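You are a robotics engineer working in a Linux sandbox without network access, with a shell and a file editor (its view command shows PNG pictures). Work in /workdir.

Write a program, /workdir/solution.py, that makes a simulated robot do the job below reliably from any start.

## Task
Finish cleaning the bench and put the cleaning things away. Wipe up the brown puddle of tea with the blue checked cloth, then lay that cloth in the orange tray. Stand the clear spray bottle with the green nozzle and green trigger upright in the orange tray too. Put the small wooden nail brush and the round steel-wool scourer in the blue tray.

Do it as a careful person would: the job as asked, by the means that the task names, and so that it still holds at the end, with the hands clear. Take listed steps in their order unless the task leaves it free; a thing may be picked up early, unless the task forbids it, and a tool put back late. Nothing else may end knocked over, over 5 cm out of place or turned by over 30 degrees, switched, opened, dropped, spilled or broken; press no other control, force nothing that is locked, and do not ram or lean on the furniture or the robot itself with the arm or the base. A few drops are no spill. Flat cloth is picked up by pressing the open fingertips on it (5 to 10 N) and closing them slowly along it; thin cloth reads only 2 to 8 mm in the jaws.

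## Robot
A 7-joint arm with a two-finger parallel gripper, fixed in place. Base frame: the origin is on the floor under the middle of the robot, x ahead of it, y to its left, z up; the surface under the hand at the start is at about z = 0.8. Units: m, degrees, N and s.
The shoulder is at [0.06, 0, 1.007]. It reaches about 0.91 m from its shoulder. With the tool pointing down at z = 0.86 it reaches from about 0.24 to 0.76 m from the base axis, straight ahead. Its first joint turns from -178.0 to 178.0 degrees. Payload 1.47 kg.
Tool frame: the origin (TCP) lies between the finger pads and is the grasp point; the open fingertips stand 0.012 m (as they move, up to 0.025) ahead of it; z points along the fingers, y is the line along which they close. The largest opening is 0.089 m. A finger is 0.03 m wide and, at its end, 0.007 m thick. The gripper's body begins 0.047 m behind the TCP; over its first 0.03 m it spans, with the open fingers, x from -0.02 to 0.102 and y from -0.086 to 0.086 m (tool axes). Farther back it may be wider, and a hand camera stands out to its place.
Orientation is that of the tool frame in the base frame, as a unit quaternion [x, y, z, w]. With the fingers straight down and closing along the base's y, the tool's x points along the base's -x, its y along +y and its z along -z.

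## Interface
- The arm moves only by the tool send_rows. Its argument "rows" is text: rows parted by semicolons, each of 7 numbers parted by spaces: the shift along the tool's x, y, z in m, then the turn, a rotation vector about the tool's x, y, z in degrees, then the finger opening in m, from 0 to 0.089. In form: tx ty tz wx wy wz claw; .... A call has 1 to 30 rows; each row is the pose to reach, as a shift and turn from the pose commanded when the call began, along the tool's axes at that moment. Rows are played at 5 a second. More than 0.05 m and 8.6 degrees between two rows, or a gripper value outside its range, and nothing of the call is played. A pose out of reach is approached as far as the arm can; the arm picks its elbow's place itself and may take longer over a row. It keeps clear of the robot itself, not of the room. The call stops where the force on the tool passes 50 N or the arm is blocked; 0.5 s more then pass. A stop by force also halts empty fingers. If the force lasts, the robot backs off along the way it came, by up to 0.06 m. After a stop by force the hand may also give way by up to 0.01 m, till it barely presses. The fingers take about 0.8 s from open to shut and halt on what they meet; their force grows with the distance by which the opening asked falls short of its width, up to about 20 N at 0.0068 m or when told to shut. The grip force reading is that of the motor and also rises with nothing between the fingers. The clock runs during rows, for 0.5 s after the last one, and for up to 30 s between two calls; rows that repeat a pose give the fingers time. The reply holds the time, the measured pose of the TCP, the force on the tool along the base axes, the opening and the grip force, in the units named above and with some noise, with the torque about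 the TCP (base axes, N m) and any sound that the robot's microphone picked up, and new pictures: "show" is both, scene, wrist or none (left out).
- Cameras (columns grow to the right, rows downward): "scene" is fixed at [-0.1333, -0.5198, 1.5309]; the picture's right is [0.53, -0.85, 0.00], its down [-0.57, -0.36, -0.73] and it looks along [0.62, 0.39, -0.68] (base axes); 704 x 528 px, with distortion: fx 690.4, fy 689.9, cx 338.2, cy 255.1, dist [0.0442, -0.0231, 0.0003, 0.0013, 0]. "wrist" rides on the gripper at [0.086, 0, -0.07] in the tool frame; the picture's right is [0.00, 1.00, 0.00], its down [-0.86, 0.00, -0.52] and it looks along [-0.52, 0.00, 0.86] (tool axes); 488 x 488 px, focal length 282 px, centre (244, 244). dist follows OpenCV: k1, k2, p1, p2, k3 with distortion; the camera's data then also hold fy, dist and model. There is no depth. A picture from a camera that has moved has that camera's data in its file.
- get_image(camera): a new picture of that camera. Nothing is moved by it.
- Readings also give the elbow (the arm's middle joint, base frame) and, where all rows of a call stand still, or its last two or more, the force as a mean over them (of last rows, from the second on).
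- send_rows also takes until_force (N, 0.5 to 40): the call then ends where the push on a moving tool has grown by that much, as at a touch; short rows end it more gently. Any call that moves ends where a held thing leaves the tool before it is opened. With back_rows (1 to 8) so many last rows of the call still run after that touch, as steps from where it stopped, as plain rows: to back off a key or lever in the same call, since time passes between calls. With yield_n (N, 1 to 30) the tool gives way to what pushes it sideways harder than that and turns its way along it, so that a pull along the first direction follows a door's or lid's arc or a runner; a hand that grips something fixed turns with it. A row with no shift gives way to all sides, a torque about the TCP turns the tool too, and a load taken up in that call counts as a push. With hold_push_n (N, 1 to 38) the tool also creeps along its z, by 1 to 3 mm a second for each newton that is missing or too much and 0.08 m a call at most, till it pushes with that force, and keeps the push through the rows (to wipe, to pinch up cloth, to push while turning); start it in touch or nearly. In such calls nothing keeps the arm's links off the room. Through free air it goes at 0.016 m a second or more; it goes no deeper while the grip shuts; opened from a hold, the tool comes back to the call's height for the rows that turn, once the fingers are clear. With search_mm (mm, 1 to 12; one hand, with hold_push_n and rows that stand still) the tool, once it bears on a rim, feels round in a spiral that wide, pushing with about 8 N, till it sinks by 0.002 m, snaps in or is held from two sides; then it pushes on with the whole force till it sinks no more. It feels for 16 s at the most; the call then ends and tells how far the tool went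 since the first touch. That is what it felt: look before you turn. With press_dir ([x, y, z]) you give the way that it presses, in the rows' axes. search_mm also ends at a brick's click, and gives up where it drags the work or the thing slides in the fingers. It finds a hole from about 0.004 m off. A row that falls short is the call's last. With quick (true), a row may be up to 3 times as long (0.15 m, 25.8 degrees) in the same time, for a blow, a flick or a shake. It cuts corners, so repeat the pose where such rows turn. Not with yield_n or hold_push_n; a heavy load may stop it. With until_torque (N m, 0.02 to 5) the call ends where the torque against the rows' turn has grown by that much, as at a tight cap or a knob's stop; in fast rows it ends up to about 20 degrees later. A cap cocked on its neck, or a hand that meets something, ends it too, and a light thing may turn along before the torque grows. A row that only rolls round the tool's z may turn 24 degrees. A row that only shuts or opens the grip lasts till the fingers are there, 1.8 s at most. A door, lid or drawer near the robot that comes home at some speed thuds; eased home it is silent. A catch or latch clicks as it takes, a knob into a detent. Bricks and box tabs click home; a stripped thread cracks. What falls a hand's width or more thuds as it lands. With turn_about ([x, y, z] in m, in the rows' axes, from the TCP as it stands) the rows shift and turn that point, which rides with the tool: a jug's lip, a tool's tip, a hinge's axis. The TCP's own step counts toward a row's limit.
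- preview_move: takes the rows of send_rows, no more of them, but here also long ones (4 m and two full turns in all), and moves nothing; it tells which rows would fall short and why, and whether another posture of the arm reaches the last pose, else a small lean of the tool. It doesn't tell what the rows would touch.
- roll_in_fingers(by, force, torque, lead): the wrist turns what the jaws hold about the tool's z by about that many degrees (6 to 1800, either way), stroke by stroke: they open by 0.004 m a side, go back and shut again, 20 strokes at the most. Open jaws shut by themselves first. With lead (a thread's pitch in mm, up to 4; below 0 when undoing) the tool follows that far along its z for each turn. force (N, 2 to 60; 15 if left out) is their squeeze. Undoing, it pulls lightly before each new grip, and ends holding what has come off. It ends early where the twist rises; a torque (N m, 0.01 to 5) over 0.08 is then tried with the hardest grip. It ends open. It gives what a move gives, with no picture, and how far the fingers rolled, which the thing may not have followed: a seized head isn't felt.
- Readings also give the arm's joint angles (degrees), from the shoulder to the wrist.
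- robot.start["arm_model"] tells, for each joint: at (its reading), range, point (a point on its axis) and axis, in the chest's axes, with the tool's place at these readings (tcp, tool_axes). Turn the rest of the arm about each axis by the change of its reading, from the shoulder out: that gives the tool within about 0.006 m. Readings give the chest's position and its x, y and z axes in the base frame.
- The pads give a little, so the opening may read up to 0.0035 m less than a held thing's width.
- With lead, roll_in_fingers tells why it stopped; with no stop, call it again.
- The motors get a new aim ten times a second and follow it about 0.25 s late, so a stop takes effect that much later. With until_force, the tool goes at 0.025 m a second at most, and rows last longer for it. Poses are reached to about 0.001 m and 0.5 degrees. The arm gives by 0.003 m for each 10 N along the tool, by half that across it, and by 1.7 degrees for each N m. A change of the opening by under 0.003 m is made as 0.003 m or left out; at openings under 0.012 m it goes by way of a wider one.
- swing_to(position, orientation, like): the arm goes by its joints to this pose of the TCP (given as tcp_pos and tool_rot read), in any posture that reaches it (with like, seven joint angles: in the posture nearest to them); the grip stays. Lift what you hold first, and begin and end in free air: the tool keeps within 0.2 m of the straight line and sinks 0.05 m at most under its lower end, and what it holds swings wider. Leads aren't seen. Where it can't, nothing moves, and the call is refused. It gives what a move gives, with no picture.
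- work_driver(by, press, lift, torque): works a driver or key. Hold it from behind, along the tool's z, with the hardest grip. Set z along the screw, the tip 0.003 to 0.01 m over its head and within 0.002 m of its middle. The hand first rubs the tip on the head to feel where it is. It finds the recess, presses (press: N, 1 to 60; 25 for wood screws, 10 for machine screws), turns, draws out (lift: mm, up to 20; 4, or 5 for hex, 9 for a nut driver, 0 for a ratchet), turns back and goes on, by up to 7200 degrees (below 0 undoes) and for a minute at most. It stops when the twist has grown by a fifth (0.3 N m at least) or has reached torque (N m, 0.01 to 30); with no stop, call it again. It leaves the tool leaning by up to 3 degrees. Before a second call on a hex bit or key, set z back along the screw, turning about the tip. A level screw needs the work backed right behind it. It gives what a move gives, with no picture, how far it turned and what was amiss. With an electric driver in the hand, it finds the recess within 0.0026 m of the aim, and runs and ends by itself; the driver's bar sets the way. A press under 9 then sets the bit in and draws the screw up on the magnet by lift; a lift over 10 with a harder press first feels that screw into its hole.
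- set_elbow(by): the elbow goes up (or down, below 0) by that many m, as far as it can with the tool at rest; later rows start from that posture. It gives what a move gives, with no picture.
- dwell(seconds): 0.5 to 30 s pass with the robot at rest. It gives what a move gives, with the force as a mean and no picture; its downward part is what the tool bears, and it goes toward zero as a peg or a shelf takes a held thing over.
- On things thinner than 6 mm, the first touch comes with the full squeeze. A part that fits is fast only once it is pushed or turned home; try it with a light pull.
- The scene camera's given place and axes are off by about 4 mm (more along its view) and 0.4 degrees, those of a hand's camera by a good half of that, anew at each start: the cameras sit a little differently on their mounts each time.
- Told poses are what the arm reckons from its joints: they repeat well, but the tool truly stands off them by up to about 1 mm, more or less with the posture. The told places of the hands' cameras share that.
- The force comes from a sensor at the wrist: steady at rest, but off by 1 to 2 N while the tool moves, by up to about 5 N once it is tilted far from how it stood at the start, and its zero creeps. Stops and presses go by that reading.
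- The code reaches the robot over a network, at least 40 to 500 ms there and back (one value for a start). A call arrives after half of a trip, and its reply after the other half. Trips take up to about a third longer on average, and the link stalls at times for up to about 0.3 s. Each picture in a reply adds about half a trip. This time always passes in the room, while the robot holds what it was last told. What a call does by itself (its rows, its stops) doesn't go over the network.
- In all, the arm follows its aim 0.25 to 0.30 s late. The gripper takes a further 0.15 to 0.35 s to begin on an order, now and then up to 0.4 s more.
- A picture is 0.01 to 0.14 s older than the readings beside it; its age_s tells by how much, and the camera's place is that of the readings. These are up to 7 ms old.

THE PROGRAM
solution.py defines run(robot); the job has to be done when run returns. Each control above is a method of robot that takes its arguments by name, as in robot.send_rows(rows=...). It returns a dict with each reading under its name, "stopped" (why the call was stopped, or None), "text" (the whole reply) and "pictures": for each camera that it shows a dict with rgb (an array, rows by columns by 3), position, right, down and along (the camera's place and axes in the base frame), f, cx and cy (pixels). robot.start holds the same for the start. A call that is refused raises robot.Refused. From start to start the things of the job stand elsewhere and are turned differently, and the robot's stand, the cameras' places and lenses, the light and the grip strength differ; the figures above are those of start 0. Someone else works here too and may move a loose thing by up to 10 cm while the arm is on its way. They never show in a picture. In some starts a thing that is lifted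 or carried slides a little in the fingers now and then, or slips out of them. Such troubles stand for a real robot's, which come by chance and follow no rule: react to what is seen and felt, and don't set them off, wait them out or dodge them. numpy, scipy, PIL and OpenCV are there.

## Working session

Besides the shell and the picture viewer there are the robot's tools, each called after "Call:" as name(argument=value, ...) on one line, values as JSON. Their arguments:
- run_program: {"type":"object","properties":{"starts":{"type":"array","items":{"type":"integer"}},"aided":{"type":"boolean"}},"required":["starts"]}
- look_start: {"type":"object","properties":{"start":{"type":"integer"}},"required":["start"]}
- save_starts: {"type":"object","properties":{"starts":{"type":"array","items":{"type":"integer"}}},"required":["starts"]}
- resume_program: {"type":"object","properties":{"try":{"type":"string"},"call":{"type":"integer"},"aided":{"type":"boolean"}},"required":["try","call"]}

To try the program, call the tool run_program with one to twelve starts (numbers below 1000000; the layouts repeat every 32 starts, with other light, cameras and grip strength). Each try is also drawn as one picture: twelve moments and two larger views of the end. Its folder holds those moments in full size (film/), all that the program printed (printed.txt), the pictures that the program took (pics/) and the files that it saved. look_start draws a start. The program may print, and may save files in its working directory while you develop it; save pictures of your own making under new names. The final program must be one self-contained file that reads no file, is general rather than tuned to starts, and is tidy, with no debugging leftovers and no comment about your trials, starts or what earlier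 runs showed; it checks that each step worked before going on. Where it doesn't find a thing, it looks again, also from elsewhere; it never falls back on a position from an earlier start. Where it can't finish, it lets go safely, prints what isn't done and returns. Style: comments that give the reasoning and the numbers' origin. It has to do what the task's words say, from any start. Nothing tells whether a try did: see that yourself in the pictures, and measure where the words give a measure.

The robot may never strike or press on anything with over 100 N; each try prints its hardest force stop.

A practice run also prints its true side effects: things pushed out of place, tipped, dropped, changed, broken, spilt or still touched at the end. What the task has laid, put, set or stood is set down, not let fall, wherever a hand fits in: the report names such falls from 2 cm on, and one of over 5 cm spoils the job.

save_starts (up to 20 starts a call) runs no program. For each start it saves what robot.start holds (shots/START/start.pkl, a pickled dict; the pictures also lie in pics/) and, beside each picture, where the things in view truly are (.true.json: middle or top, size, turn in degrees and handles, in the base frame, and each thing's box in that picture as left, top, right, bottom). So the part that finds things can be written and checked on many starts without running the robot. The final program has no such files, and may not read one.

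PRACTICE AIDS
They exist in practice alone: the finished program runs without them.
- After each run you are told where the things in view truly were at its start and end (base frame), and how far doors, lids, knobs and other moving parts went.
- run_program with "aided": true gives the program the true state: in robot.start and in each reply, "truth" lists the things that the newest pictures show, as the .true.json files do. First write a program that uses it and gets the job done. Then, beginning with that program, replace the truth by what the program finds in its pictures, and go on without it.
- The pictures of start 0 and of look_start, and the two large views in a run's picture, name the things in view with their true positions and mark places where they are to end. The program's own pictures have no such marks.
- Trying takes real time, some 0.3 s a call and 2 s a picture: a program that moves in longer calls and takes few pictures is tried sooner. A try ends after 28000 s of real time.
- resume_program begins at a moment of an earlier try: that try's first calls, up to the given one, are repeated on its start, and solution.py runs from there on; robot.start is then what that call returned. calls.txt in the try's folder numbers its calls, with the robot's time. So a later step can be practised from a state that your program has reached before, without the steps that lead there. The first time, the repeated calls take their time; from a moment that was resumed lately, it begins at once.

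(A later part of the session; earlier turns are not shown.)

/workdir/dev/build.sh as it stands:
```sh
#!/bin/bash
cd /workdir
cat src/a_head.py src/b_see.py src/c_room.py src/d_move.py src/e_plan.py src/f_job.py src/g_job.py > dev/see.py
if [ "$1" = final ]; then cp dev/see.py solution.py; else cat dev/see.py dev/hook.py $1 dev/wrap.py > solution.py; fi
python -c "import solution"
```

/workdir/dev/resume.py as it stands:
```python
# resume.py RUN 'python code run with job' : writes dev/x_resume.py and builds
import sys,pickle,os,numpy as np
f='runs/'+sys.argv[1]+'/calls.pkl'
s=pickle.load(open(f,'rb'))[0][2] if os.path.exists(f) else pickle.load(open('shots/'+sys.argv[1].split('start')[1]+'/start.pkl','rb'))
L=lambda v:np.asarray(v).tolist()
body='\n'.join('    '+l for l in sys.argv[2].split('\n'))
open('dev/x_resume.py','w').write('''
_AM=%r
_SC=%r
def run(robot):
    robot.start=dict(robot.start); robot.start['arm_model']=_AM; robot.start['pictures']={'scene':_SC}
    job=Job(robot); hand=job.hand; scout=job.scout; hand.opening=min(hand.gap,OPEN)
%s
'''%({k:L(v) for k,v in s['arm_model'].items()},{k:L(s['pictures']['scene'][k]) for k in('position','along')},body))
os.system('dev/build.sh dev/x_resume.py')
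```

View /workdir/view/m2.png

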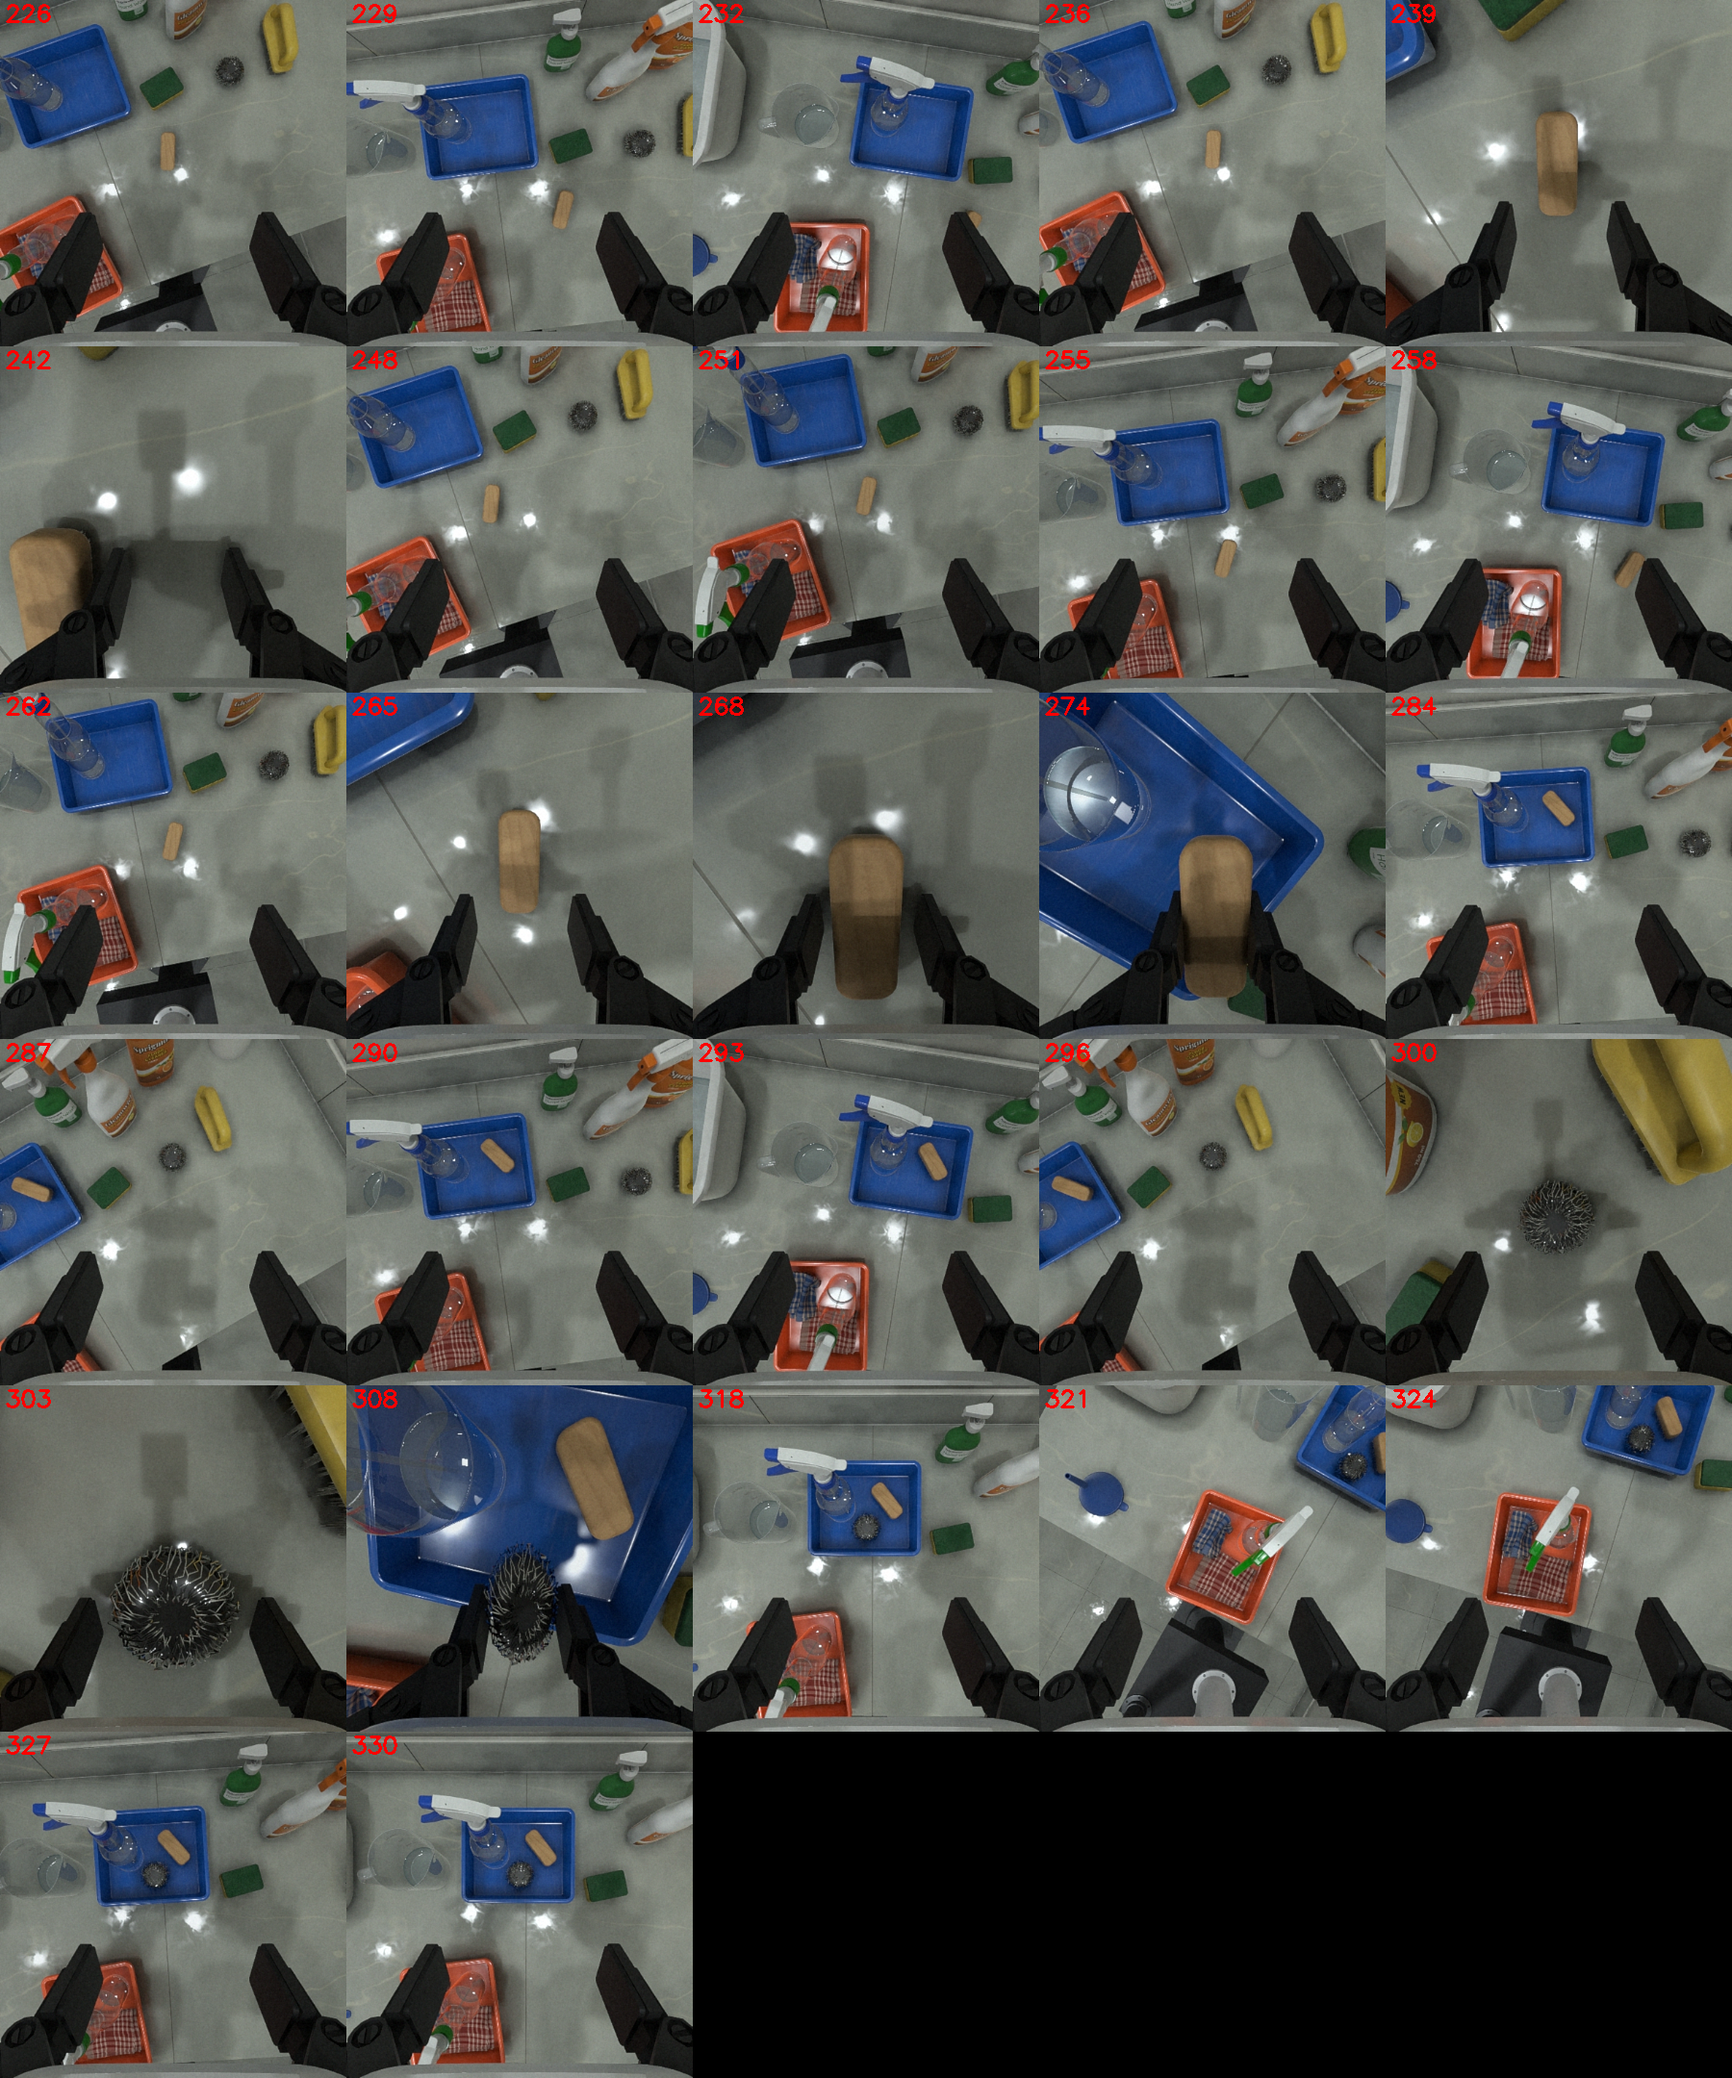

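```bash
cd /workdir && cat > solution.py <<'E'
def run(robot):
    s = robot.start
    for k in ("time", "tcp_pos", "finger_gap", "wrist_force", "stopped", "text"):
        print(k, s.get(k))
E
grep -n "TRAY_FLOOR *=\|TRAY_RIM *=\|^BENCH" dev/final_040.py
```

```text
20:BENCH = 0.8                          # from the robot's data; every set-down is ended by touch
26:TRAY_FLOOR = BENCH + 0.004
27:TRAY_RIM = BENCH + 0.053
```

Call:
resume_program(try="040_start286", call=233)

```text
start 286: the program ran to its end; ended at 481 s after 0 calls; force stops 0; side effects: nail brush tipped; nail brush is still touched; nail brush was dropped, not set down; nail brush was let fall 8 cm into its place; picture: runs/041_start286/film.png
truly, at the start (base frame, m): checked cloth middle [0.417, -0.229, 0.803], its own corners [[0.484, -0.291, 0.805], [0.487, -0.287, 0.806], [0.469, -0.289, 0.809], [0.468, -0.284, 0.808]], 26% lying open; tray top [0.418, 0.166, 0.804], turned -173.0 degrees; green-topped spray bottle middle [0.4, -0.41, 0.907], turned -90.0 degrees; nail brush middle [0.558, -0.477, 0.817], turned 56.0 degrees; tray top [0.81, 0.01, 0.804], turned -90.0 degrees; steel scourer middle [0.726, -0.386, 0.817], turned -110.0 degrees; plastic tray middle [0.418, 0.166, 0.826], turned -173.0 degrees; checked cloth middle [0.366, 0.149, 0.807], its own corners [[0.314, 0.074, 0.809], [0.318, 0.072, 0.81], [0.313, 0.089, 0.813], [0.318, 0.091, 0.813]], 27% lying open
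truly, at the end (base frame, m): green-topped spray bottle middle [0.482, 0.13, 0.911], turned -17.0 degrees; nail brush middle [0.851, -0.072, 0.821], turned -11.0 degrees; tray top [0.812, 0.01, 0.804], turned -89.0 degrees; steel scourer middle [0.726, -0.386, 0.817], turned -110.0 degrees; plastic tray middle [0.812, 0.01, 0.826], turned -89.0 degrees; blue-topped spray bottle middle [0.822, 0.069, 0.911], turned -96.0 degrees; sponge middle [0.74, -0.21, 0.816]; soap dispenser middle [0.96, -0.21, 0.868], turned -90.0 degrees; spray head middle [0.822, 0.071, 0.945], turned -96.0 degrees; soap dispenser pump middle [0.96, -0.2, 0.958], slid to -0.0 (shut 0.0, open 0.013); blue trigger middle [0.828, 0.123, 1.032], turned to -0.0 degrees (shut 0.0, open 30.0); kitchen cleaner middle [0.88, -0.32, 0.935], turned -70.0 degrees; kitchen cleaner trigger middle [0.867, -0.286, 1.025], turned to -0.0 degrees (shut 0.0, open 20.0); measuring jug middle [0.775, 0.25, 0.872], turned 110.0 degrees; floor cleaner middle [0.94, -0.46, 0.924], turned -98.0 degrees; spray head middle [0.479, 0.13, 0.945], turned -17.0 degrees
truly, parts that move: green nozzle turns from 0 (shut) to 90 (open) degrees: 0 at the start, 0 to 0 on the way, 0 at the end; green trigger turns from 0 (shut) to 30 (open) degrees: -0 at the start, -0 to -0 on the way, -0 at the end; right double base unit door turns from 0 (shut) to 108 (open) degrees: 0 at the start, 0 to 0 on the way, 0 at the end; left double base unit door turns from 0 (shut) to 108 (open) degrees: 0 at the start, 0 to 0 on the way, 0 at the end; blue trigger turns from 0 (shut) to 30 (open) degrees: -0 at the start, -0 to -0 on the way, -0 at the end; second drawer slides from 0 (shut) to 475 (open) mm: 0 at the start, 0 to 0 on the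 way, 0 at the end; kitchen cleaner trigger turns from 0 (shut) to 20 (open) degrees: -0 at the start, -0 to -0 on the way, -0 at the end; soap dispenser pump slides from 0 (shut) to 13 (open) mm: -0 at the start, -0 to -0 on the way, -0 at the end
time 480.7
tcp_pos [0.8225, -0.0505, 0.8657]
finger_gap 0.0
wrist_force [0.7, 0.3, 0.3]
stopped stopped in row 3: the force on the tool changed by as much as was asked; the commanded pose now lies on the row's line, as far along as the tool got
text time: 480.7
tcp_pos: [0.8225, -0.0505, 0.8657]
tool_rot: [0.93, 0.321, 0.175, -0.015]
wrist_force: [0.7, 0.3, 0.3]
torque: [-0.04, 0.08, 0.0]
finger_gap: 0.0
grasp_force: 15.9
joint angles: [-4.8, 55.2, -2.7, 56.6, 15.7, 51.5, -52.1]
elbow: [0.329, -0.0251, 1.131]
joints allow a turn about the tool's z of: [240.0, -140.0]
chest position: [-0.0001, -0.0, 1.0071]
chest axes: [[1.0, 0.0, 0.0], [0.0, 1.0, 0.0], [0.0, 0.0, 1.0]]
stopped in row 3: the force on the tool changed by as much as was asked; the commanded pose now lies on the row's line, as far along as the tool got
```

```bash
cd /workdir && cp dev/final_040.py solution.py && md5sum solution.py && ls runs/041_start286 && wc -l runs/041_start286/calls.txt && paste <(head -235 runs/040_start286/calls.txt) <(head -235 runs/041_start286/calls.txt) | awk '{d=$6-$2; if (d-p>0.25||p-d>0.25) print $0, d; p=d}' | head -40
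```

```text
8941b8ff0906bee714e51435c0aa3875  solution.py
calls.txt
film
film.png
printed.txt
solution.py
233 runs/041_start286/calls.txt
64 93.5 s send_rows	64 97.7 s send_rows 4.2
85 158.0 s send_rows	85 161.4 s send_rows 3.4
102 178.1 s swing_to	102 180.9 s swing_to 2.8
103 179.9 s send_rows	103 181.9 s send_rows 2
111 195.0 s send_rows	111 196.2 s send_rows 1.2
119 219.9 s send_rows	119 219.9 s send_rows 0
124 227.3 s send_rows	124 227.9 s send_rows 0.6
132 236.4 s swing_to	132 237.6 s swing_to 1.2
133 237.4 s send_rows	133 239.3 s send_rows 1.9
135 250.7 s swing_to	135 251.8 s swing_to 1.1
136 252.5 s send_rows	136 252.9 s send_rows 0.4
139 261.2 s send_rows	139 262.4 s send_rows 1.2
140 262.6 s send_rows	140 264.6 s send_rows 2
149 293.0 s send_rows	149 294.5 s send_rows 1.5
150 296.0 s send_rows	150 297.9 s send_rows 1.9
173 344.3 s send_rows	173 345.2 s send_rows 0.9
178 361.0 s send_rows	178 363.1 s send_rows 2.1
179 363.4 s send_rows	179 366.1 s send_rows 2.7
185 377.4 s swing_to	185 380.4 s swing_to 3
194 399.0 s swing_to	194 402.6 s swing_to 3.6
195 400.0 s send_rows	195 404.3 s send_rows 4.3
207 417.7 s send_rows	207 422.6 s send_rows 4.9
212 422.3 s swing_to	212 426.5 s swing_to 4.2
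213 424.1 s send_rows	213 427.5 s send_rows 3.4
218 441.3 s swing_to	218 444.1 s swing_to 2.8
219 443.1 s send_rows	219 445.1 s send_rows 2
227 457.8 s send_rows	227 461.1 s send_rows 3.3
233 479.1 s send_rows	233 480.7 s send_rows 1.6
234 481.6 s send_rows	 -481.6
235 484.2 s send_rows	 -484.2
```

View /workdir/runs/041_start286/film.png

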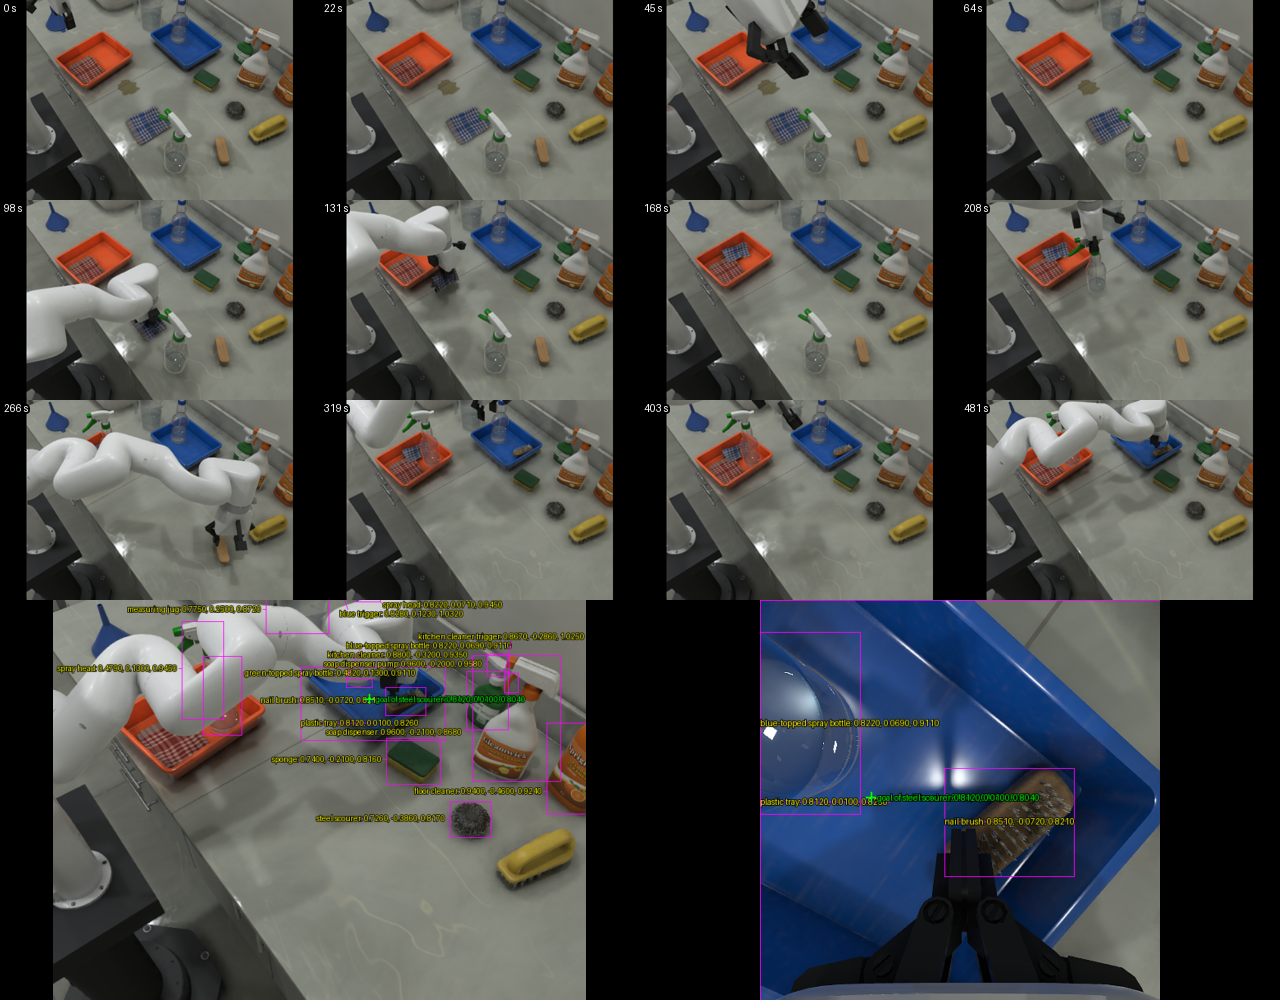

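Call:
save_starts(starts=[286])

```text
shots/286: start.pkl, pics/000_scene.true.json, pics/000_wrist.true.json
```

```bash
cd /workdir && cat src/f_job.py; cat dev/hook.py dev/wrap.py; cat dev/x_resume.py | cut -c1-300 | tail -12
```

```text
# ---------------------------------------------------------------------------------- looking round

@dataclass
class Kind:
    """How one of the solid things is found and handled."""
    outlines: tuple       # as seen from afar: upright, and fallen over
    near: Outline         # upright, as seen from the hover pose
    balls: np.ndarray
    tray: str
    opening: float        # of the jaws as they come down round it: 0.015 to 0.033 more than its width
    widest: float         # the greatest reading of the jaws that hold it
    release: float        # the opening that frees it
    slide: float = SLIDE


KINDS = {
    # taken by the flat sides of its head, which read 0.027
    "bottle": Kind((GREEN_BOTTLE,), GREEN_TOP, BOTTLE_BALLS, "orange", 0.06, 0.04, 0.06),
    # slid to the fingertips, it can also tip and hang by one end
    "brush": Kind((BRUSH, BRUSH_SIDE, BRUSH_UPTURNED), BRUSH, BRUSH_BALLS, "blue", 0.058, 0.045, 0.052, 2 * SLIDE),
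    # 0.074 across; the jaws squash it to 0.043
    "scourer": Kind((SCOURER,), SCOURER_NEAR, SCOURER_BALLS, "blue", OPEN, 0.072, 0.085),
}
TRAYS = {"orange": ORANGE_TRAY, "blue": BLUE_TRAY}

# What shows of a thing from close by: a material, the share of it to pass (midway between the shares with the
# thing in its place and 0.04 m off it), points on the thing and, for a tray, points just off its rim.
RIM_MARKS = [rectangle(TRAY_OUTER + margin, TRAY_RIM, 40, 0.037 + margin) for margin in (-0.01, 0.012)]
MARKS = {
    "cloth": ("checks", 0.5, strips(np.linspace(-0.03, 0.03, 15), 0.05, BENCH + 0.008, 15)),
    "bottle": ("green", 0.07, [point for z in (0.198, 0.204, 0.21) for point in circle(0.018, BENCH + z, 16)]),
    "brush": ("brush", 0.65, strips((-0.008, -0.003), 0.04, BENCH + 0.03, 9)),
    "scourer": ("steel", 0.6, circle(0.025, BENCH + 0.025, 16)),
    "orange": ("orange", 0.25, *RIM_MARKS),
    "blue": ("blue", 0.25, *RIM_MARKS),
}


def overview(xy, aside=0.0):
    """A pose from which the camera looks straight down on a place, or from so many degrees to its side."""
    heading = float(azimuth(xy)) + aside
    return np.array([*polar(heading, np.clip(radius(xy) - 0.09, 0.28, 0.6), HIGH + 0.02), heading, 30.0, 0.0])


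class Scout:
    """Takes the camera round the bench and keeps track of where things are."""

    def __init__(self, start, hand, room, planner):
        self.hand, self.room, self.planner = hand, room, planner
        self.things = {}          # where each thing was last seen
        self.spill = None         # the middle of the puddle as first seen
        self.doubted = {}         # where a last look missed each thing
        self.surveys = 0
        camera = start["pictures"]["scene"]       # the fixed camera is aimed at the middle of the work
        position, along = np.array(camera["position"]), np.array(camera["along"])
        self.ahead = float(azimuth(position + along * (BENCH - position[2]) / along[2]))

    def find(self, name, views, centre=SHOULDER, half=1.0):
        """The best fit for a thing within a square, or None."""
        if name == "cloth":
            return self.find_cloth(views, centre, half)
        outlines = [TRAYS[name]] if name in TRAYS else KINDS[name].outlines
        fits = [outline.find(views, centre, half) for outline in outlines]
        best = max(filter(None, fits), key=lambda thing: thing.score, default=None)
        if name == "brush" and best is not None:      # seen end-on, its bristles can pass for its wooden back
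            return BRUSH_UPTURNED.confirm(views, best) or best
        return best

    def find_cloth(self, views, centre, half):
        """The largest patch of blue checks that is not part of some blue plastic thing."""
        tray = self.things.get("blue")
        for patch in patches(views, "checks", BENCH + 0.01, centre, half, 0.003, 0.35, 0.02):
            if len(patch) * 0.003 ** 2 < 0.002:       # even bundled, the cloth covers 0.005 m2
                break
            plastic = fuse(views, "blue", np.insert(patch[::4], 2, BENCH + 0.01, 1)[None]).mean() > 0.55
            if not plastic and (tray is None or box_distance(tray.local(patch.mean(0)), TRAY_OUTER) > 0.025):
                _, (length, width), yaw = cv2.minAreaRect(patch.astype(np.float32))
                return Thing(patch.mean(0), wrap(yaw + 90 * (width > length), 180.0), patch=patch)
        return None

    def find_tea(self, views, centre, half, smallest):
        """The patches of tea on the bare bench, the largest first."""
        return [patch for patch in patches(views, "tea", BENCH, centre, half, smallest / 4, 0.4, smallest)
                if all(box_distance(tray.local(patch.mean(0)), TRAY_OUTER) > 0 for tray in self.room.trays.values())
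                and self.room.distance(np.append(patch.mean(0), BENCH + 0.01)) > 0.004]

    def tea_left(self, views):
        """What is left of the puddle, down to specks 5 mm across."""
        return self.find_tea(views, self.spill, 0.16, 0.005)

    def note(self, name, thing):
        """Keep a thing's place, and its shape among what the arm must avoid."""
        self.things[name] = thing
        if name in TRAYS:
            self.room.trays[name] = thing
        elif name in KINDS:
            self.room.balls[name] = standing(KINDS[name].balls, thing, BENCH)

    def note_blue_bottle(self, views):
        """The blue-topped bottle stays where it is, in the blue tray, and has to be worked round."""
        tray = self.things["blue"]
        bottle = BLUE_BOTTLE.find(views, tray.xy, 0.12, lambda p: box_distance(tray.local(p), TRAY_INNER) < -0.025)
        if bottle is not None:
            self.room.balls["blue bottle"] = standing(BOTTLE_BALLS, bottle, TRAY_FLOOR)

    def in_tray(self, name, tray):
        thing, tray = self.things.get(name), self.things.get(tray) or self.locate(tray)
        if thing is None:
            return False
        if thing.patch is not None:
            return (box_distance(tray.local(thing.patch), TRAY_OUTER) < 0).mean() > 0.95
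        return box_distance(tray.local(thing.xy), TRAY_INNER) < -0.01

    def rise(self):
        """Bring the empty hand up clear of everything, and open it."""
        pose = self.hand.pose
        if pose[2] < HIGH - 0.01:
            goal = np.array([*polar(azimuth(pose), np.clip(radius(pose), 0.34, 0.52), HIGH), azimuth(pose), 25.0, 0.0])
            self.hand.move(*self.planner.route(goal, hand_balls(self.hand.gap))[0], slack=0.05)
        self.hand.opening = OPEN

    def look_from(self, pose):
        self.rise()
        self.hand.swing(pose)
        return self.hand.look()

    def arc(self, directions, distance, z, lean):
        return [self.look_from(np.array([*polar(a, distance, z), a, lean, 0.0])) for a in self.ahead + directions]

    def survey(self):
        """Look the bench over from a near and a far arc, find everything, and map the clutter.

        A view is 80 degrees wide, so each place shows in several.  Each further survey is wider and
        stands between the places of the last.
        """
        if self.surveys == 0 and self.hand.pose[2] < HIGH:      # nothing is mapped yet: straight up is the safe way
            self.hand.move(shifted(self.hand.pose, (HIGH + 0.02 - self.hand.pose[2]) * UP), slack=0.03)
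        wider = 12.0 * (self.surveys % 3)
        self.surveys += 1
        views = self.arc(np.linspace(-50 - wider, 70 + wider, 5), 0.36, 1.3, 28)
        ends = [self.find(name, views) for name in ("orange", "bottle", "brush", "scourer")]
        if all(ends) and self.surveys == 1:
            directions = [azimuth(thing.xy) for thing in ends]
            self.ahead = (min(directions) + max(directions)) / 2
        views += self.arc(np.array([70 + wider]), 0.33, 1.3, 28)
        views += self.arc(np.linspace(50 + wider, -45 - wider, 7), 0.5, 1.4, 42)
        for name in (*TRAYS, *KINDS, "cloth"):
            thing = self.find(name, views)
            if thing is not None:
                self.note(name, thing)
            elif name not in TRAYS:
                self.things.pop(name, None)
                self.room.balls.pop(name, None)
        if "blue" in self.things:
            self.note_blue_bottle(views)
        self.room.field = None
        tea = self.find_tea(views, SHOULDER, 0.9, 0.012)[:1]
        if tea and self.spill is None:
            self.spill = tea[0].mean(0)
        self.room.map_clutter(views, tea + ([self.things["cloth"].patch] if "cloth" in self.things else []))

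    def look_near(self, name):
        """Look for a thing from above where it was last seen, then from either side of that."""
        last, views = self.things[name].xy, []
        for aside in (0, 14, -14):
            views.append(self.look_from(overview(last, aside)))
            thing = self.find(name, views[-1:], last, 0.25)
            if thing is not None and norm(thing.xy - last) > 0.04:      # it has moved: make sure from right above
                thing = self.find(name, [self.look_from(overview(thing.xy))], thing.xy, 0.1)
            if thing is not None:
                return thing
        return self.find(name, views, last, 0.25)

    def locate(self, name):
        """Where a thing is now.  If it is not near its last place, the whole bench is searched again."""
        thing = self.look_near(name) if name in self.things else None
        if thing is None:
            self.survey()
            if name not in self.things:
                raise Lost(f"the {name} is nowhere to be seen")
            thing = self.look_near(name) or self.things[name]
        self.note(name, thing)
        return thing

    def look_into(self, name, aside):
        """Two views into a tray, from either side; they also fix the tray's place anew."""
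        last = (self.things.get(name) or self.locate(name)).xy
        views = [self.look_from(overview(last, side * aside)) for side in (-1, 1)]
        self.note(name, self.find(name, views, last, 0.2) or self.locate(name))
        return views

    def free_floor(self):
        """Look into the orange tray.  Returns a function: how far points are from the cloths in it."""
        views = self.look_into("orange", 15)
        tray, step = self.things["orange"], 0.002
        cells = grid((0, 0), TRAY_INNER[0], step)
        fabric = cv2.GaussianBlur(fuse(views, "fabric", tray.place(cells, TRAY_FLOOR + 0.008)), (0, 0), 2) > 0.5
        fabric = ndimage.binary_opening(fabric & (box_distance(cells[..., :2], TRAY_INNER) < 0), disc(7))
        fabric[0, 0] = True         # a corner outside the floor, for a tray with no cloth in it
        field = (ndimage.distance_transform_edt(~fabric) - ndimage.distance_transform_edt(fabric)) * step
        return lambda points: ndimage.map_coordinates(
            field, np.moveaxis((tray.local(points) - cells[0, 0, :2]) / step, -1, 0), order=1, mode="nearest")

    def is_in_place(self, name):
        """A last look from close by, since a thing may have been moved while the hand was on its way.

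        A doubt is raised only once for a place: what is then found there again has not moved.
        """
        thing, (material, least, *points) = self.things[name], MARKS[name]
        least /= 2 if thing.fallen else 1         # bristles give half the share that wood does
        if self.hand.look().share(material, *(thing.place(part) for part in points)) > least:
            return True
        doubted, self.doubted[name] = self.doubted.get(name, math.inf), thing.xy
        return norm(thing.xy - doubted) < 0.012


def _hook(spy):
    import functools
    def show(v):
        if isinstance(v,Thing): return 'Thing(%.3f %.3f y%.0f s%.2f)%s'%(*v.xy,v.yaw,v.score,' FALLEN'*v.fallen)
        if isinstance(v,Approach): return 'App(%s hov%s cost %.2f clear %.3f)'%(v.pose,v.hover[:3],v.cost,v.clearance)
        if isinstance(v,list) and v and isinstance(v[0],Approach): return show(v[0])
        if isinstance(v,list) and v and isinstance(v[0],np.ndarray): return str([(len(p),p.mean(0)) for p in v])
        if isinstance(v,tuple): return 'n%d z %s clear %.3f'%(len(v[0]),' '.join('%.0f'%(1000*z-800) for z in v[0][::max(1,len(v[0])//8),2]),v[1])
        return str(v)[:80]
    def trace(cls,name,pre=False):
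        if not hasattr(cls,name): return
        f=getattr(cls,name)
        @functools.wraps(f)
        def g(self,*a,**k):
            tag=name+' '+' '.join(x for x in a if isinstance(x,str))
            if pre: spy.note('==',tag)
            t=_tm.process_time()
            try: r=f(self,*a,**k)
            except Mishap as e:
                if pre and name in('clean_up','stand_bottle','put_away'): spy.note('!! MISHAP',tag,e)
                raise
            if not pre: spy.note('  >',tag,show(r),'%.1fs'%(_tm.process_time()-t))
            return r
        setattr(cls,name,g)
    for n in ('find','find_tea','is_in_place'): trace(Scout,n)
    for n in ('home_in','lower'): trace(Job,n)
    for n in ('approaches','route'): trace(Planner,n)
    trace(View,'share')
    trace(Scout,'survey',True)
    for n in ('clean_up','stand_bottle','put_away','let_go','take','set_down','wipe','pinch_cloth','lay_cloth','roll_brush','fetch_brush'): trace(Job,n,True)


# ======================= development logging (not part of the final program)
import pickle as _pk, time as _tm, traceback as _tb
class _Spy:
    def __init__(s,robot):
        s.r=robot; s.start=robot.start; s.Refused=robot.Refused; s.log=open('log.txt','w'); s.calls=[]; s.last=robot.start; s.n=0; s.t0=_tm.time()
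        s.calls.append(('start',{}, {k:v for k,v in robot.start.items()}))
    def note(s,*a):
        print(*a,file=s.log,flush=True)
    def __getattr__(s,name):
        f=getattr(s.r,name)
        def g(**kw):
            try: r=f(**kw)
            except s.Refused as e:
                s.note('REFUSED',name,e); raise
            s.n+=1; s.calls.append((name,kw,r))
            if name=='get_image': s.note(s.n,'image',kw.get('camera')); s.calls[-1][2]['reading']={k:v for k,v in s.last.items() if k!='pictures'}
            elif name=="preview_move": s.note(s.n,"preview",r["text"][:110]) if "short" in r["text"] else None
            elif 'tcp_pos' in r:
                s.last=r; o={k:v for k,v in kw.items() if k not in('rows','position','orientation','like')}
                s.note(s.n,name,kw['rows'].count(';')+1 if 'rows' in kw else '',o or '','t',r['time'],'p',r['tcp_pos'],'F',r['wrist_force'],'gap',r['finger_gap'],'q',[round(v) for v in r['joint angles']],'STOP '+r['stopped'][:150] if r['stopped'] else '', ' '.join(l for l in r['text'].split('\n') if 'sound' in l or 'heard' in l))
            return r
        return g
_run=run
def run(robot):
    global _spy
    _spy=_Spy(robot); np.set_printoptions(precision=3,suppress=True,linewidth=200)
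    try:
        if '_hook' in globals(): _hook(_spy)
        _run(_spy)
    except Exception:
        _spy.note(_tb.format_exc()); print(_tb.format_exc()[-600:])
    finally:
        _spy.note('real',round(_tm.time()-_spy.t0)); _pk.dump(_spy.calls,open('calls.pkl','wb'))
        p=hand.pose
        def poses_of(s):
            xy=SHOULDER+s[:,1:2]*spin(s[:,2])[:,:2,0]
            return poses_at(xy,p[2],s[:,0],p[4],p[5]), (0.76-s[:,1])*60
        a=job.planner.approaches(poses_of,[-200,0.66,-40],[160,0.76,-25],job.balls(0.052,hand.gap),0.001)[0]
        job.travel(a); hand.feel(shifted(a.pose,-0.04*UP),2.0,0.003)
        job.release("brush", 0.052, shifted(hand.pose, -0.05*hand.tool[:,2]))
    for _ in range(3):
        try: far(); break
        except Mishap as e: print("setup:",e); job.let_go()
    _spy.note("==== SET UP")
    print(job.attempt("brush",lambda: job.put_away("brush")))
```

```bash
cd /workdir && python dev/resume.py 041_start286 'hand.move(shifted(hand.pose, 0.2*UP), slack=0.2)
scout.survey()
job.dropped["brush"]=RETAKES
print(job.attempt("brush",lambda: job.put_away("brush")))
scout.rise()' && sed -n '145,152p' runs/041_start286/calls.txt
```

```text
145 273.6 s send_rows
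146 275.1 s send_rows
147 283.7 s preview_move
148 289.9 s send_rows
149 294.5 s send_rows
150 297.9 s send_rows
151 299.6 s send_rows
152 299.6 s preview_move
```

Call:
resume_program(try="041_start286", call=151)

```text
start 286: the program ran to its end; ended at 302 s after 2 calls; force stops 0; side effects: nail brush tipped; nail brush was dropped, not set down; nail brush was let fall 8 cm into its place; picture: runs/043_start286/film.png
truly, at the start (base frame, m): checked cloth middle [0.417, -0.229, 0.803], its own corners [[0.484, -0.291, 0.805], [0.487, -0.287, 0.806], [0.469, -0.289, 0.809], [0.468, -0.284, 0.808]], 26% lying open; tray top [0.418, 0.166, 0.804], turned -173.0 degrees; green-topped spray bottle middle [0.4, -0.41, 0.907], turned -90.0 degrees; nail brush middle [0.558, -0.477, 0.817], turned 56.0 degrees; tray top [0.81, 0.01, 0.804], turned -90.0 degrees; steel scourer middle [0.726, -0.386, 0.817], turned -110.0 degrees; plastic tray middle [0.418, 0.166, 0.826], turned -173.0 degrees; checked cloth middle [0.366, 0.149, 0.807], its own corners [[0.314, 0.074, 0.809], [0.318, 0.072, 0.81], [0.313, 0.089, 0.813], [0.318, 0.091, 0.813]], 27% lying open
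truly, at the end (base frame, m): checked cloth middle [0.448, 0.218, 0.819], its own corners [[0.393, 0.219, 0.813], [0.392, 0.216, 0.814], [0.391, 0.182, 0.816], [0.396, 0.184, 0.818]], 14% lying open; green-topped spray bottle middle [0.482, 0.13, 0.911], turned -17.0 degrees; nail brush middle [0.851, -0.072, 0.821], turned -11.0 degrees; tray top [0.812, 0.01, 0.804], turned -89.0 degrees; steel scourer middle [0.726, -0.386, 0.817], turned -110.0 degrees; spray head middle [0.822, 0.071, 0.945], turned -96.0 degrees; blue trigger middle [0.828, 0.123, 1.032], turned to -0.0 degrees (shut 0.0, open 30.0); kitchen cleaner trigger middle [0.867, -0.286, 1.025], turned to -0.0 degrees (shut 0.0, open 20.0); blue-topped spray bottle middle [0.822, 0.069, 0.911], turned -96.0 degrees; soap dispenser pump middle [0.96, -0.2, 0.958], slid to -0.0 (shut 0.0, open 0.013); plastic tray middle [0.812, 0.01, 0.826], turned -89.0 degrees; sponge middle [0.74, -0.21, 0.816]; spray head middle [0.479, 0.13, 0.945], turned -17.0 degrees; kitchen cleaner middle [0.88, -0.32, 0.935], turned -70.0 degrees; soap dispenser middle [0.96, -0.21, 0.868], turned -90.0 degrees; measuring jug middle [0.775, 0.25, 0.872], turned 110.0 degrees
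truly, parts that move: green nozzle turns from 0 (shut) to 90 (open) degrees: 0 at the start, 0 to 0 on the way, 0 at the end; green trigger turns from 0 (shut) to 30 (open) degrees: -0 at the start, -0 to -0 on the way, -0 at the end; right double base unit door turns from 0 (shut) to 108 (open) degrees: 0 at the start, 0 to 0 on the way, 0 at the end; left double base unit door turns from 0 (shut) to 108 (open) degrees: 0 at the start, 0 to 0 on the way, 0 at the end; blue trigger turns from 0 (shut) to 30 (open) degrees: -0 at the start, -0 to -0 on the way, -0 at the end; second drawer slides from 0 (shut) to 475 (open) mm: 0 at the start, 0 to 0 on the way, 0 at the end; kitchen cleaner trigger turns from 0 (shut) to 20 (open) degrees: -0 at the start, -0 to -0 on the way, -0 at the end; soap dispenser pump slides from 0 (shut) to 13 (open) mm: -0 at the start, -0 to -0 on the way, -0 at the end
on.py", line 1658, in run
    _run(_spy)
    ~~~~^^^^^^
  File "solution.py", line 1624, in run
    scout.survey()
    ~~~~~~~~~~~~^^
  File "solution.py", line 1604, in g
    try: r=f(self,*a,**k)
           ~^^^^^^^^^^^^^
  File "solution.py", line 1013, in survey
    self.hand.move(shifted(self.hand.pose, (HIGH + 0.02 - self.hand.pose[2]) * UP), slack=0.03)
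    ~~~~~~~~~~~~~~^^^^^^^^^^^^^^^^^^^^^^^^^^^^^^^^^^^^^^^^^^^^^^^^^^^^^^^^^^^^^^^^^^^^^^^^^^^^^
  File "solution.py", line 728, in move
    raise Mishap("the arm fell short of its pose")
<run_path>.Mishap: the arm fell short of its pose
```

```bash
cd /workdir && python dev/resume.py 041_start286 'p=hand.pose
hand.move(p+[-0.1,-0.02,0.1,0,0,0], np.array([0.5,-0.1,HIGH+0.03,-10,25,0]), slack=0.2)
scout.survey()
job.dropped["brush"]=RETAKES
print(job.attempt("brush",lambda: job.put_away("brush")))
scout.rise()'
```

```text
(no output)
```

Call:
resume_program(try="041_start286", call=151)

```text
start 286: the program ran to its end; ended at 569 s after 145 calls; force stops 0; side effects: none; picture: runs/044_start286/film.png
truly, at the start (base frame, m): checked cloth middle [0.417, -0.229, 0.803], its own corners [[0.484, -0.291, 0.805], [0.487, -0.287, 0.806], [0.469, -0.289, 0.809], [0.468, -0.284, 0.808]], 26% lying open; tray top [0.418, 0.166, 0.804], turned -173.0 degrees; green-topped spray bottle middle [0.4, -0.41, 0.907], turned -90.0 degrees; nail brush middle [0.558, -0.477, 0.817], turned 56.0 degrees; tray top [0.81, 0.01, 0.804], turned -90.0 degrees; steel scourer middle [0.726, -0.386, 0.817], turned -110.0 degrees; plastic tray middle [0.418, 0.166, 0.826], turned -173.0 degrees; checked cloth middle [0.366, 0.149, 0.807], its own corners [[0.314, 0.074, 0.809], [0.318, 0.072, 0.81], [0.313, 0.089, 0.813], [0.318, 0.091, 0.813]], 27% lying open
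truly, at the end (base frame, m): checked cloth middle [0.448, 0.218, 0.819], its own corners [[0.393, 0.219, 0.813], [0.392, 0.216, 0.814], [0.391, 0.182, 0.816], [0.396, 0.184, 0.818]], 14% lying open; tray top [0.418, 0.166, 0.804], turned -173.0 degrees; green-topped spray bottle middle [0.482, 0.13, 0.911], turned -17.0 degrees; nail brush middle [0.834, -0.045, 0.821], turned -140.0 degrees; tray top [0.812, 0.009, 0.804], turned -89.0 degrees; steel scourer middle [0.726, -0.386, 0.817], turned -110.0 degrees; spray head middle [0.822, 0.071, 0.945], turned -96.0 degrees; blue nozzle middle [0.828, 0.122, 1.068], turned to 0.0 degrees (shut 0.0, open 90.0); blue trigger middle [0.828, 0.123, 1.032], turned to -0.0 degrees (shut 0.0, open 30.0); spray head middle [0.479, 0.13, 0.945], turned -17.0 degrees; green nozzle middle [0.43, 0.146, 1.068], turned to 0.0 degrees (shut 0.0, open 90.0); green trigger middle [0.43, 0.146, 1.032], turned to -0.0 degrees (shut 0.0, open 30.0); kitchen cleaner trigger middle [0.867, -0.286, 1.025], turned to -0.0 degrees (shut 0.0, open 20.0); blue-topped spray bottle middle [0.822, 0.069, 0.911], turned -96.0 degrees; soap dispenser pump middle [0.96, -0.2, 0.958], slid to -0.0 (shut 0.0, open 0.013); plastic tray middle [0.812, 0.009, 0.826], turned -89.0 degrees
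truly, parts that move: kitchen cleaner trigger turns from 0 (shut) to 20 (open) degrees: -0 at the start, -0 to -0 on the way, -0 at the end; soap dispenser pump slides from 0 (shut) to 13 (open) mm: -0 at the start, -0 to -0 on the way, -0 at the end; green trigger turns from 0 (shut) to 30 (open) degrees: -0 at the start, -0 to -0 on the way, -0 at the end; green nozzle turns from 0 (shut) to 90 (open) degrees: 0 at the start, 0 to 0 on the way, 0 at the end; blue nozzle turns from 0 (shut) to 90 (open) degrees: 0 at the start, 0 to 0 on the way, 0 at the end; blue trigger turns from 0 (shut) to 30 (open) degrees: -0 at the start, -0 to -0 on the way, -0 at the end
While trying to brush: the brush is no longer where it was
True
```

```bash
cd /workdir && cp dev/final_040.py solution.py; grep -n "set_down" runs/044_start286/log.txt; tail -48 runs/044_start286/log.txt | cut -c1-260; grep -n "^SLIDE\|^CARRY" dev/final_040.py; tail -22 runs/044_start286/calls.txt; ls runs/040_start286/film
```

```text
196:== set_down brush
116 image wrist
  > find brush Thing(0.561 -0.092 y-14 s1.00) 0.1s
117 swing_to   t 498.2 p [0.6542, -0.0764, 1.2201] F [1.0, -0.2, -0.6] gap 0.0888 q [-2, 4, -6, 82, 1, 64, 0]  
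118 send_rows 2  t 499.9 p [0.6551, -0.077, 1.2203] F [0.8, 0.0, -0.5] gap 0.0888 q [-2, 4, -6, 82, 1, 64, -1]  
119 image wrist
120 swing_to   t 501.9 p [0.6529, 0.088, 1.2206] F [0.6, 0.0, -0.5] gap 0.0888 q [6, 4, 2, 82, 0, 64, 0]  
121 send_rows 2  t 503.7 p [0.6534, 0.092, 1.2196] F [0.9, -0.3, -0.5] gap 0.0888 q [6, 4, 2, 82, 0, 64, 0]  
122 image wrist
  > find blue Thing(0.807 0.008 y-89 s0.81) 0.0s
  > approaches  App([ 0.77  -0.029  0.834 12.707  6.632  0.18 ] hov[ 0.765 -0.03   0.915] cost 0.18 clear 0.022) 5.3s
  > approaches  App([ 0.822 -0.05   0.834 45.727 18.965 -6.152] hov[ 0.806 -0.058  0.935] cost 1.67 clear 0.019) 6.1s
== take brush
123 swing_to   t 517.0 p [0.4727, -0.0761, 1.2201] F [0.8, 0.2, -0.5] gap 0.0888 q [16, -32, -17, 114, -15, 67, 12]  
124 send_rows 2  t 518.0 p [0.4732, -0.0756, 1.2202] F [0.8, -0.1, -0.4] gap 0.0888 q [16, -33, -17, 115, -15, 67, 12]  
125 image wrist
  > find brush Thing(0.560 -0.092 y-14 s1.00) 0.1s
  > approaches  App([  0.558  -0.091   0.831 -13.574  12.843   0.156] hov[ 0.548 -0.089  0.911] cost 0.07 clear 0.058) 1.7s
  > route  n14 z 398 376 354 332 310 288 265 243 221 199 177 155 133 111 clear 0.057 0.0s
127 send_rows 15  t 523.7 p [0.5481, -0.0898, 0.9104] F [0.4, 0.2, -0.4] gap 0.058 q [16, 1, -27, 130, 0, 37, 3]  
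128 image wrist
129 send_rows 2  t 524.8 p [0.5478, -0.0881, 0.9107] F [0.4, 0.3, -0.5] gap 0.058 q [16, 1, -27, 130, 0, 37, 4]  
  > home_in brush App([  0.557  -0.091   0.831 -13.574  12.843   0.156] hov[ 0.547 -0.089  0.911] cost 0.07 clear 0.058) 1.9s
130 send_rows 17 {'until_force': 3.0} t 528.8 p [0.5571, -0.0911, 0.8303] F [0.4, 0.3, -0.4] gap 0.058 q [14, 13, -24, 132, 10, 24, -4]  
131 image wrist
  > share brush 1.0 0.0s
  > is_in_place brush True 0.0s
132 send_rows 11  t 532.8 p [0.5573, -0.091, 0.8308] F [0.3, 0.2, -0.1] gap 0.0356 q [14, 13, -24, 132, 10, 24, -4]  
133 send_rows 4  t 534.2 p [0.5546, -0.0904, 0.8556] F [0.5, 0.2, -1.1] gap 0.0356 q [15, 9, -25, 131, 7, 28, -1]  
  > approaches  App([ 0.827 -0.049  0.84  41.394 19.404 -6.639] hov[ 0.813 -0.055  0.941] cost 1.72 clear 0.016) 6.1s
== set_down brush
  > route  n15 z 57 58 59 60 63 81 103 121 139 141 141 141 141 141 141 clear 0.012 1.5s
135 send_rows 25  t 547.5 p [0.8121, -0.0549, 0.9401] F [0.6, 0.1, -1.4] gap 0.0356 q [0, 49, -13, 56, 23, 59, -56]  
136 image wrist
  > share blue 0.9343542619185015 0.0s
  > is_in_place blue True 0.0s
137 send_rows 15 {'until_force': 2.0} t 551.3 p [0.8231, -0.0504, 0.8704] F [0.7, 0.2, -1.0] gap 0.0356 q [0, 55, -12, 56, 24, 52, -58]  
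138 send_rows 16 {'until_force': 2.0} t 554.4 p [0.827, -0.0483, 0.8396] F [0.6, 0.0, -0.2] gap 0.0356 q [0, 58, -11, 56, 24, 50, -58] STOP stopped in row 13: the force on the tool changed by as much as was asked; the commanded pose now lies on the row's line,
  > lower  -4.7316335029634615e-05 0.0s
139 send_rows 9  t 557.5 p [0.8269, -0.0483, 0.8396] F [0.7, 0.1, -0.4] gap 0.0524 q [0, 58, -11, 56, 24, 50, -58]  
140 send_rows 10  t 560.1 p [0.8124, -0.0553, 0.9403] F [0.6, 0.2, -0.7] gap 0.0524 q [-1, 49, -12, 55, 22, 59, -56]  
== put_away brush
  > route  n17 z 144 150 181 225 272 302 331 360 400 clear 0.024 0.8s
142 send_rows 25  t 566.5 p [0.5787, -0.0389, 1.2005] F [0.8, -0.1, -0.8] gap 0.0524 q [4, -9, -8, 98, -1, 66, 1]  
143 swing_to   t 567.6 p [0.6589, -0.0363, 1.2211] F [0.8, -0.2, -0.4] gap 0.0524 q [4, 5, -8, 81, 1, 64, 0]  
144 send_rows 2  t 569.2 p [0.6593, -0.0369, 1.2191] F [0.9, -0.2, -0.5] gap 0.0884 q [4, 4, -8, 82, 1, 64, 0]  
145 image wrist
  > find brush Thing(0.831 -0.046 y40 s1.00) 0.1s
real 152
31:SLIDE = 0.02                         # how far a thing sinks when it slides in the jaws
32:CARRY_HEIGHT = SLIDE + 0.005         # of a load over the bench: low, so that a slip is no long fall
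275 518.0 s send_rows
276 518.1 s get_image
277 520.1 s preview_move
278 523.7 s send_rows
279 523.8 s get_image
280 524.8 s send_rows
281 528.8 s send_rows
282 528.9 s get_image
283 532.8 s send_rows
284 534.2 s send_rows
285 541.9 s preview_move
286 547.5 s send_rows
287 547.6 s get_image
288 551.3 s send_rows
289 554.4 s send_rows
290 557.5 s send_rows
291 560.1 s send_rows
292 560.9 s preview_move
293 566.5 s send_rows
294 567.6 s swing_to
295 569.2 s send_rows
296 569.2 s get_image
00_0s.png
01_22s.png
02_45s.png
03_69s.png
04_103s.png
05_135s.png
06_185s.png
07_232s.png
08_298s.png
09_376s.png
10_467s.png
11_571s.png
```

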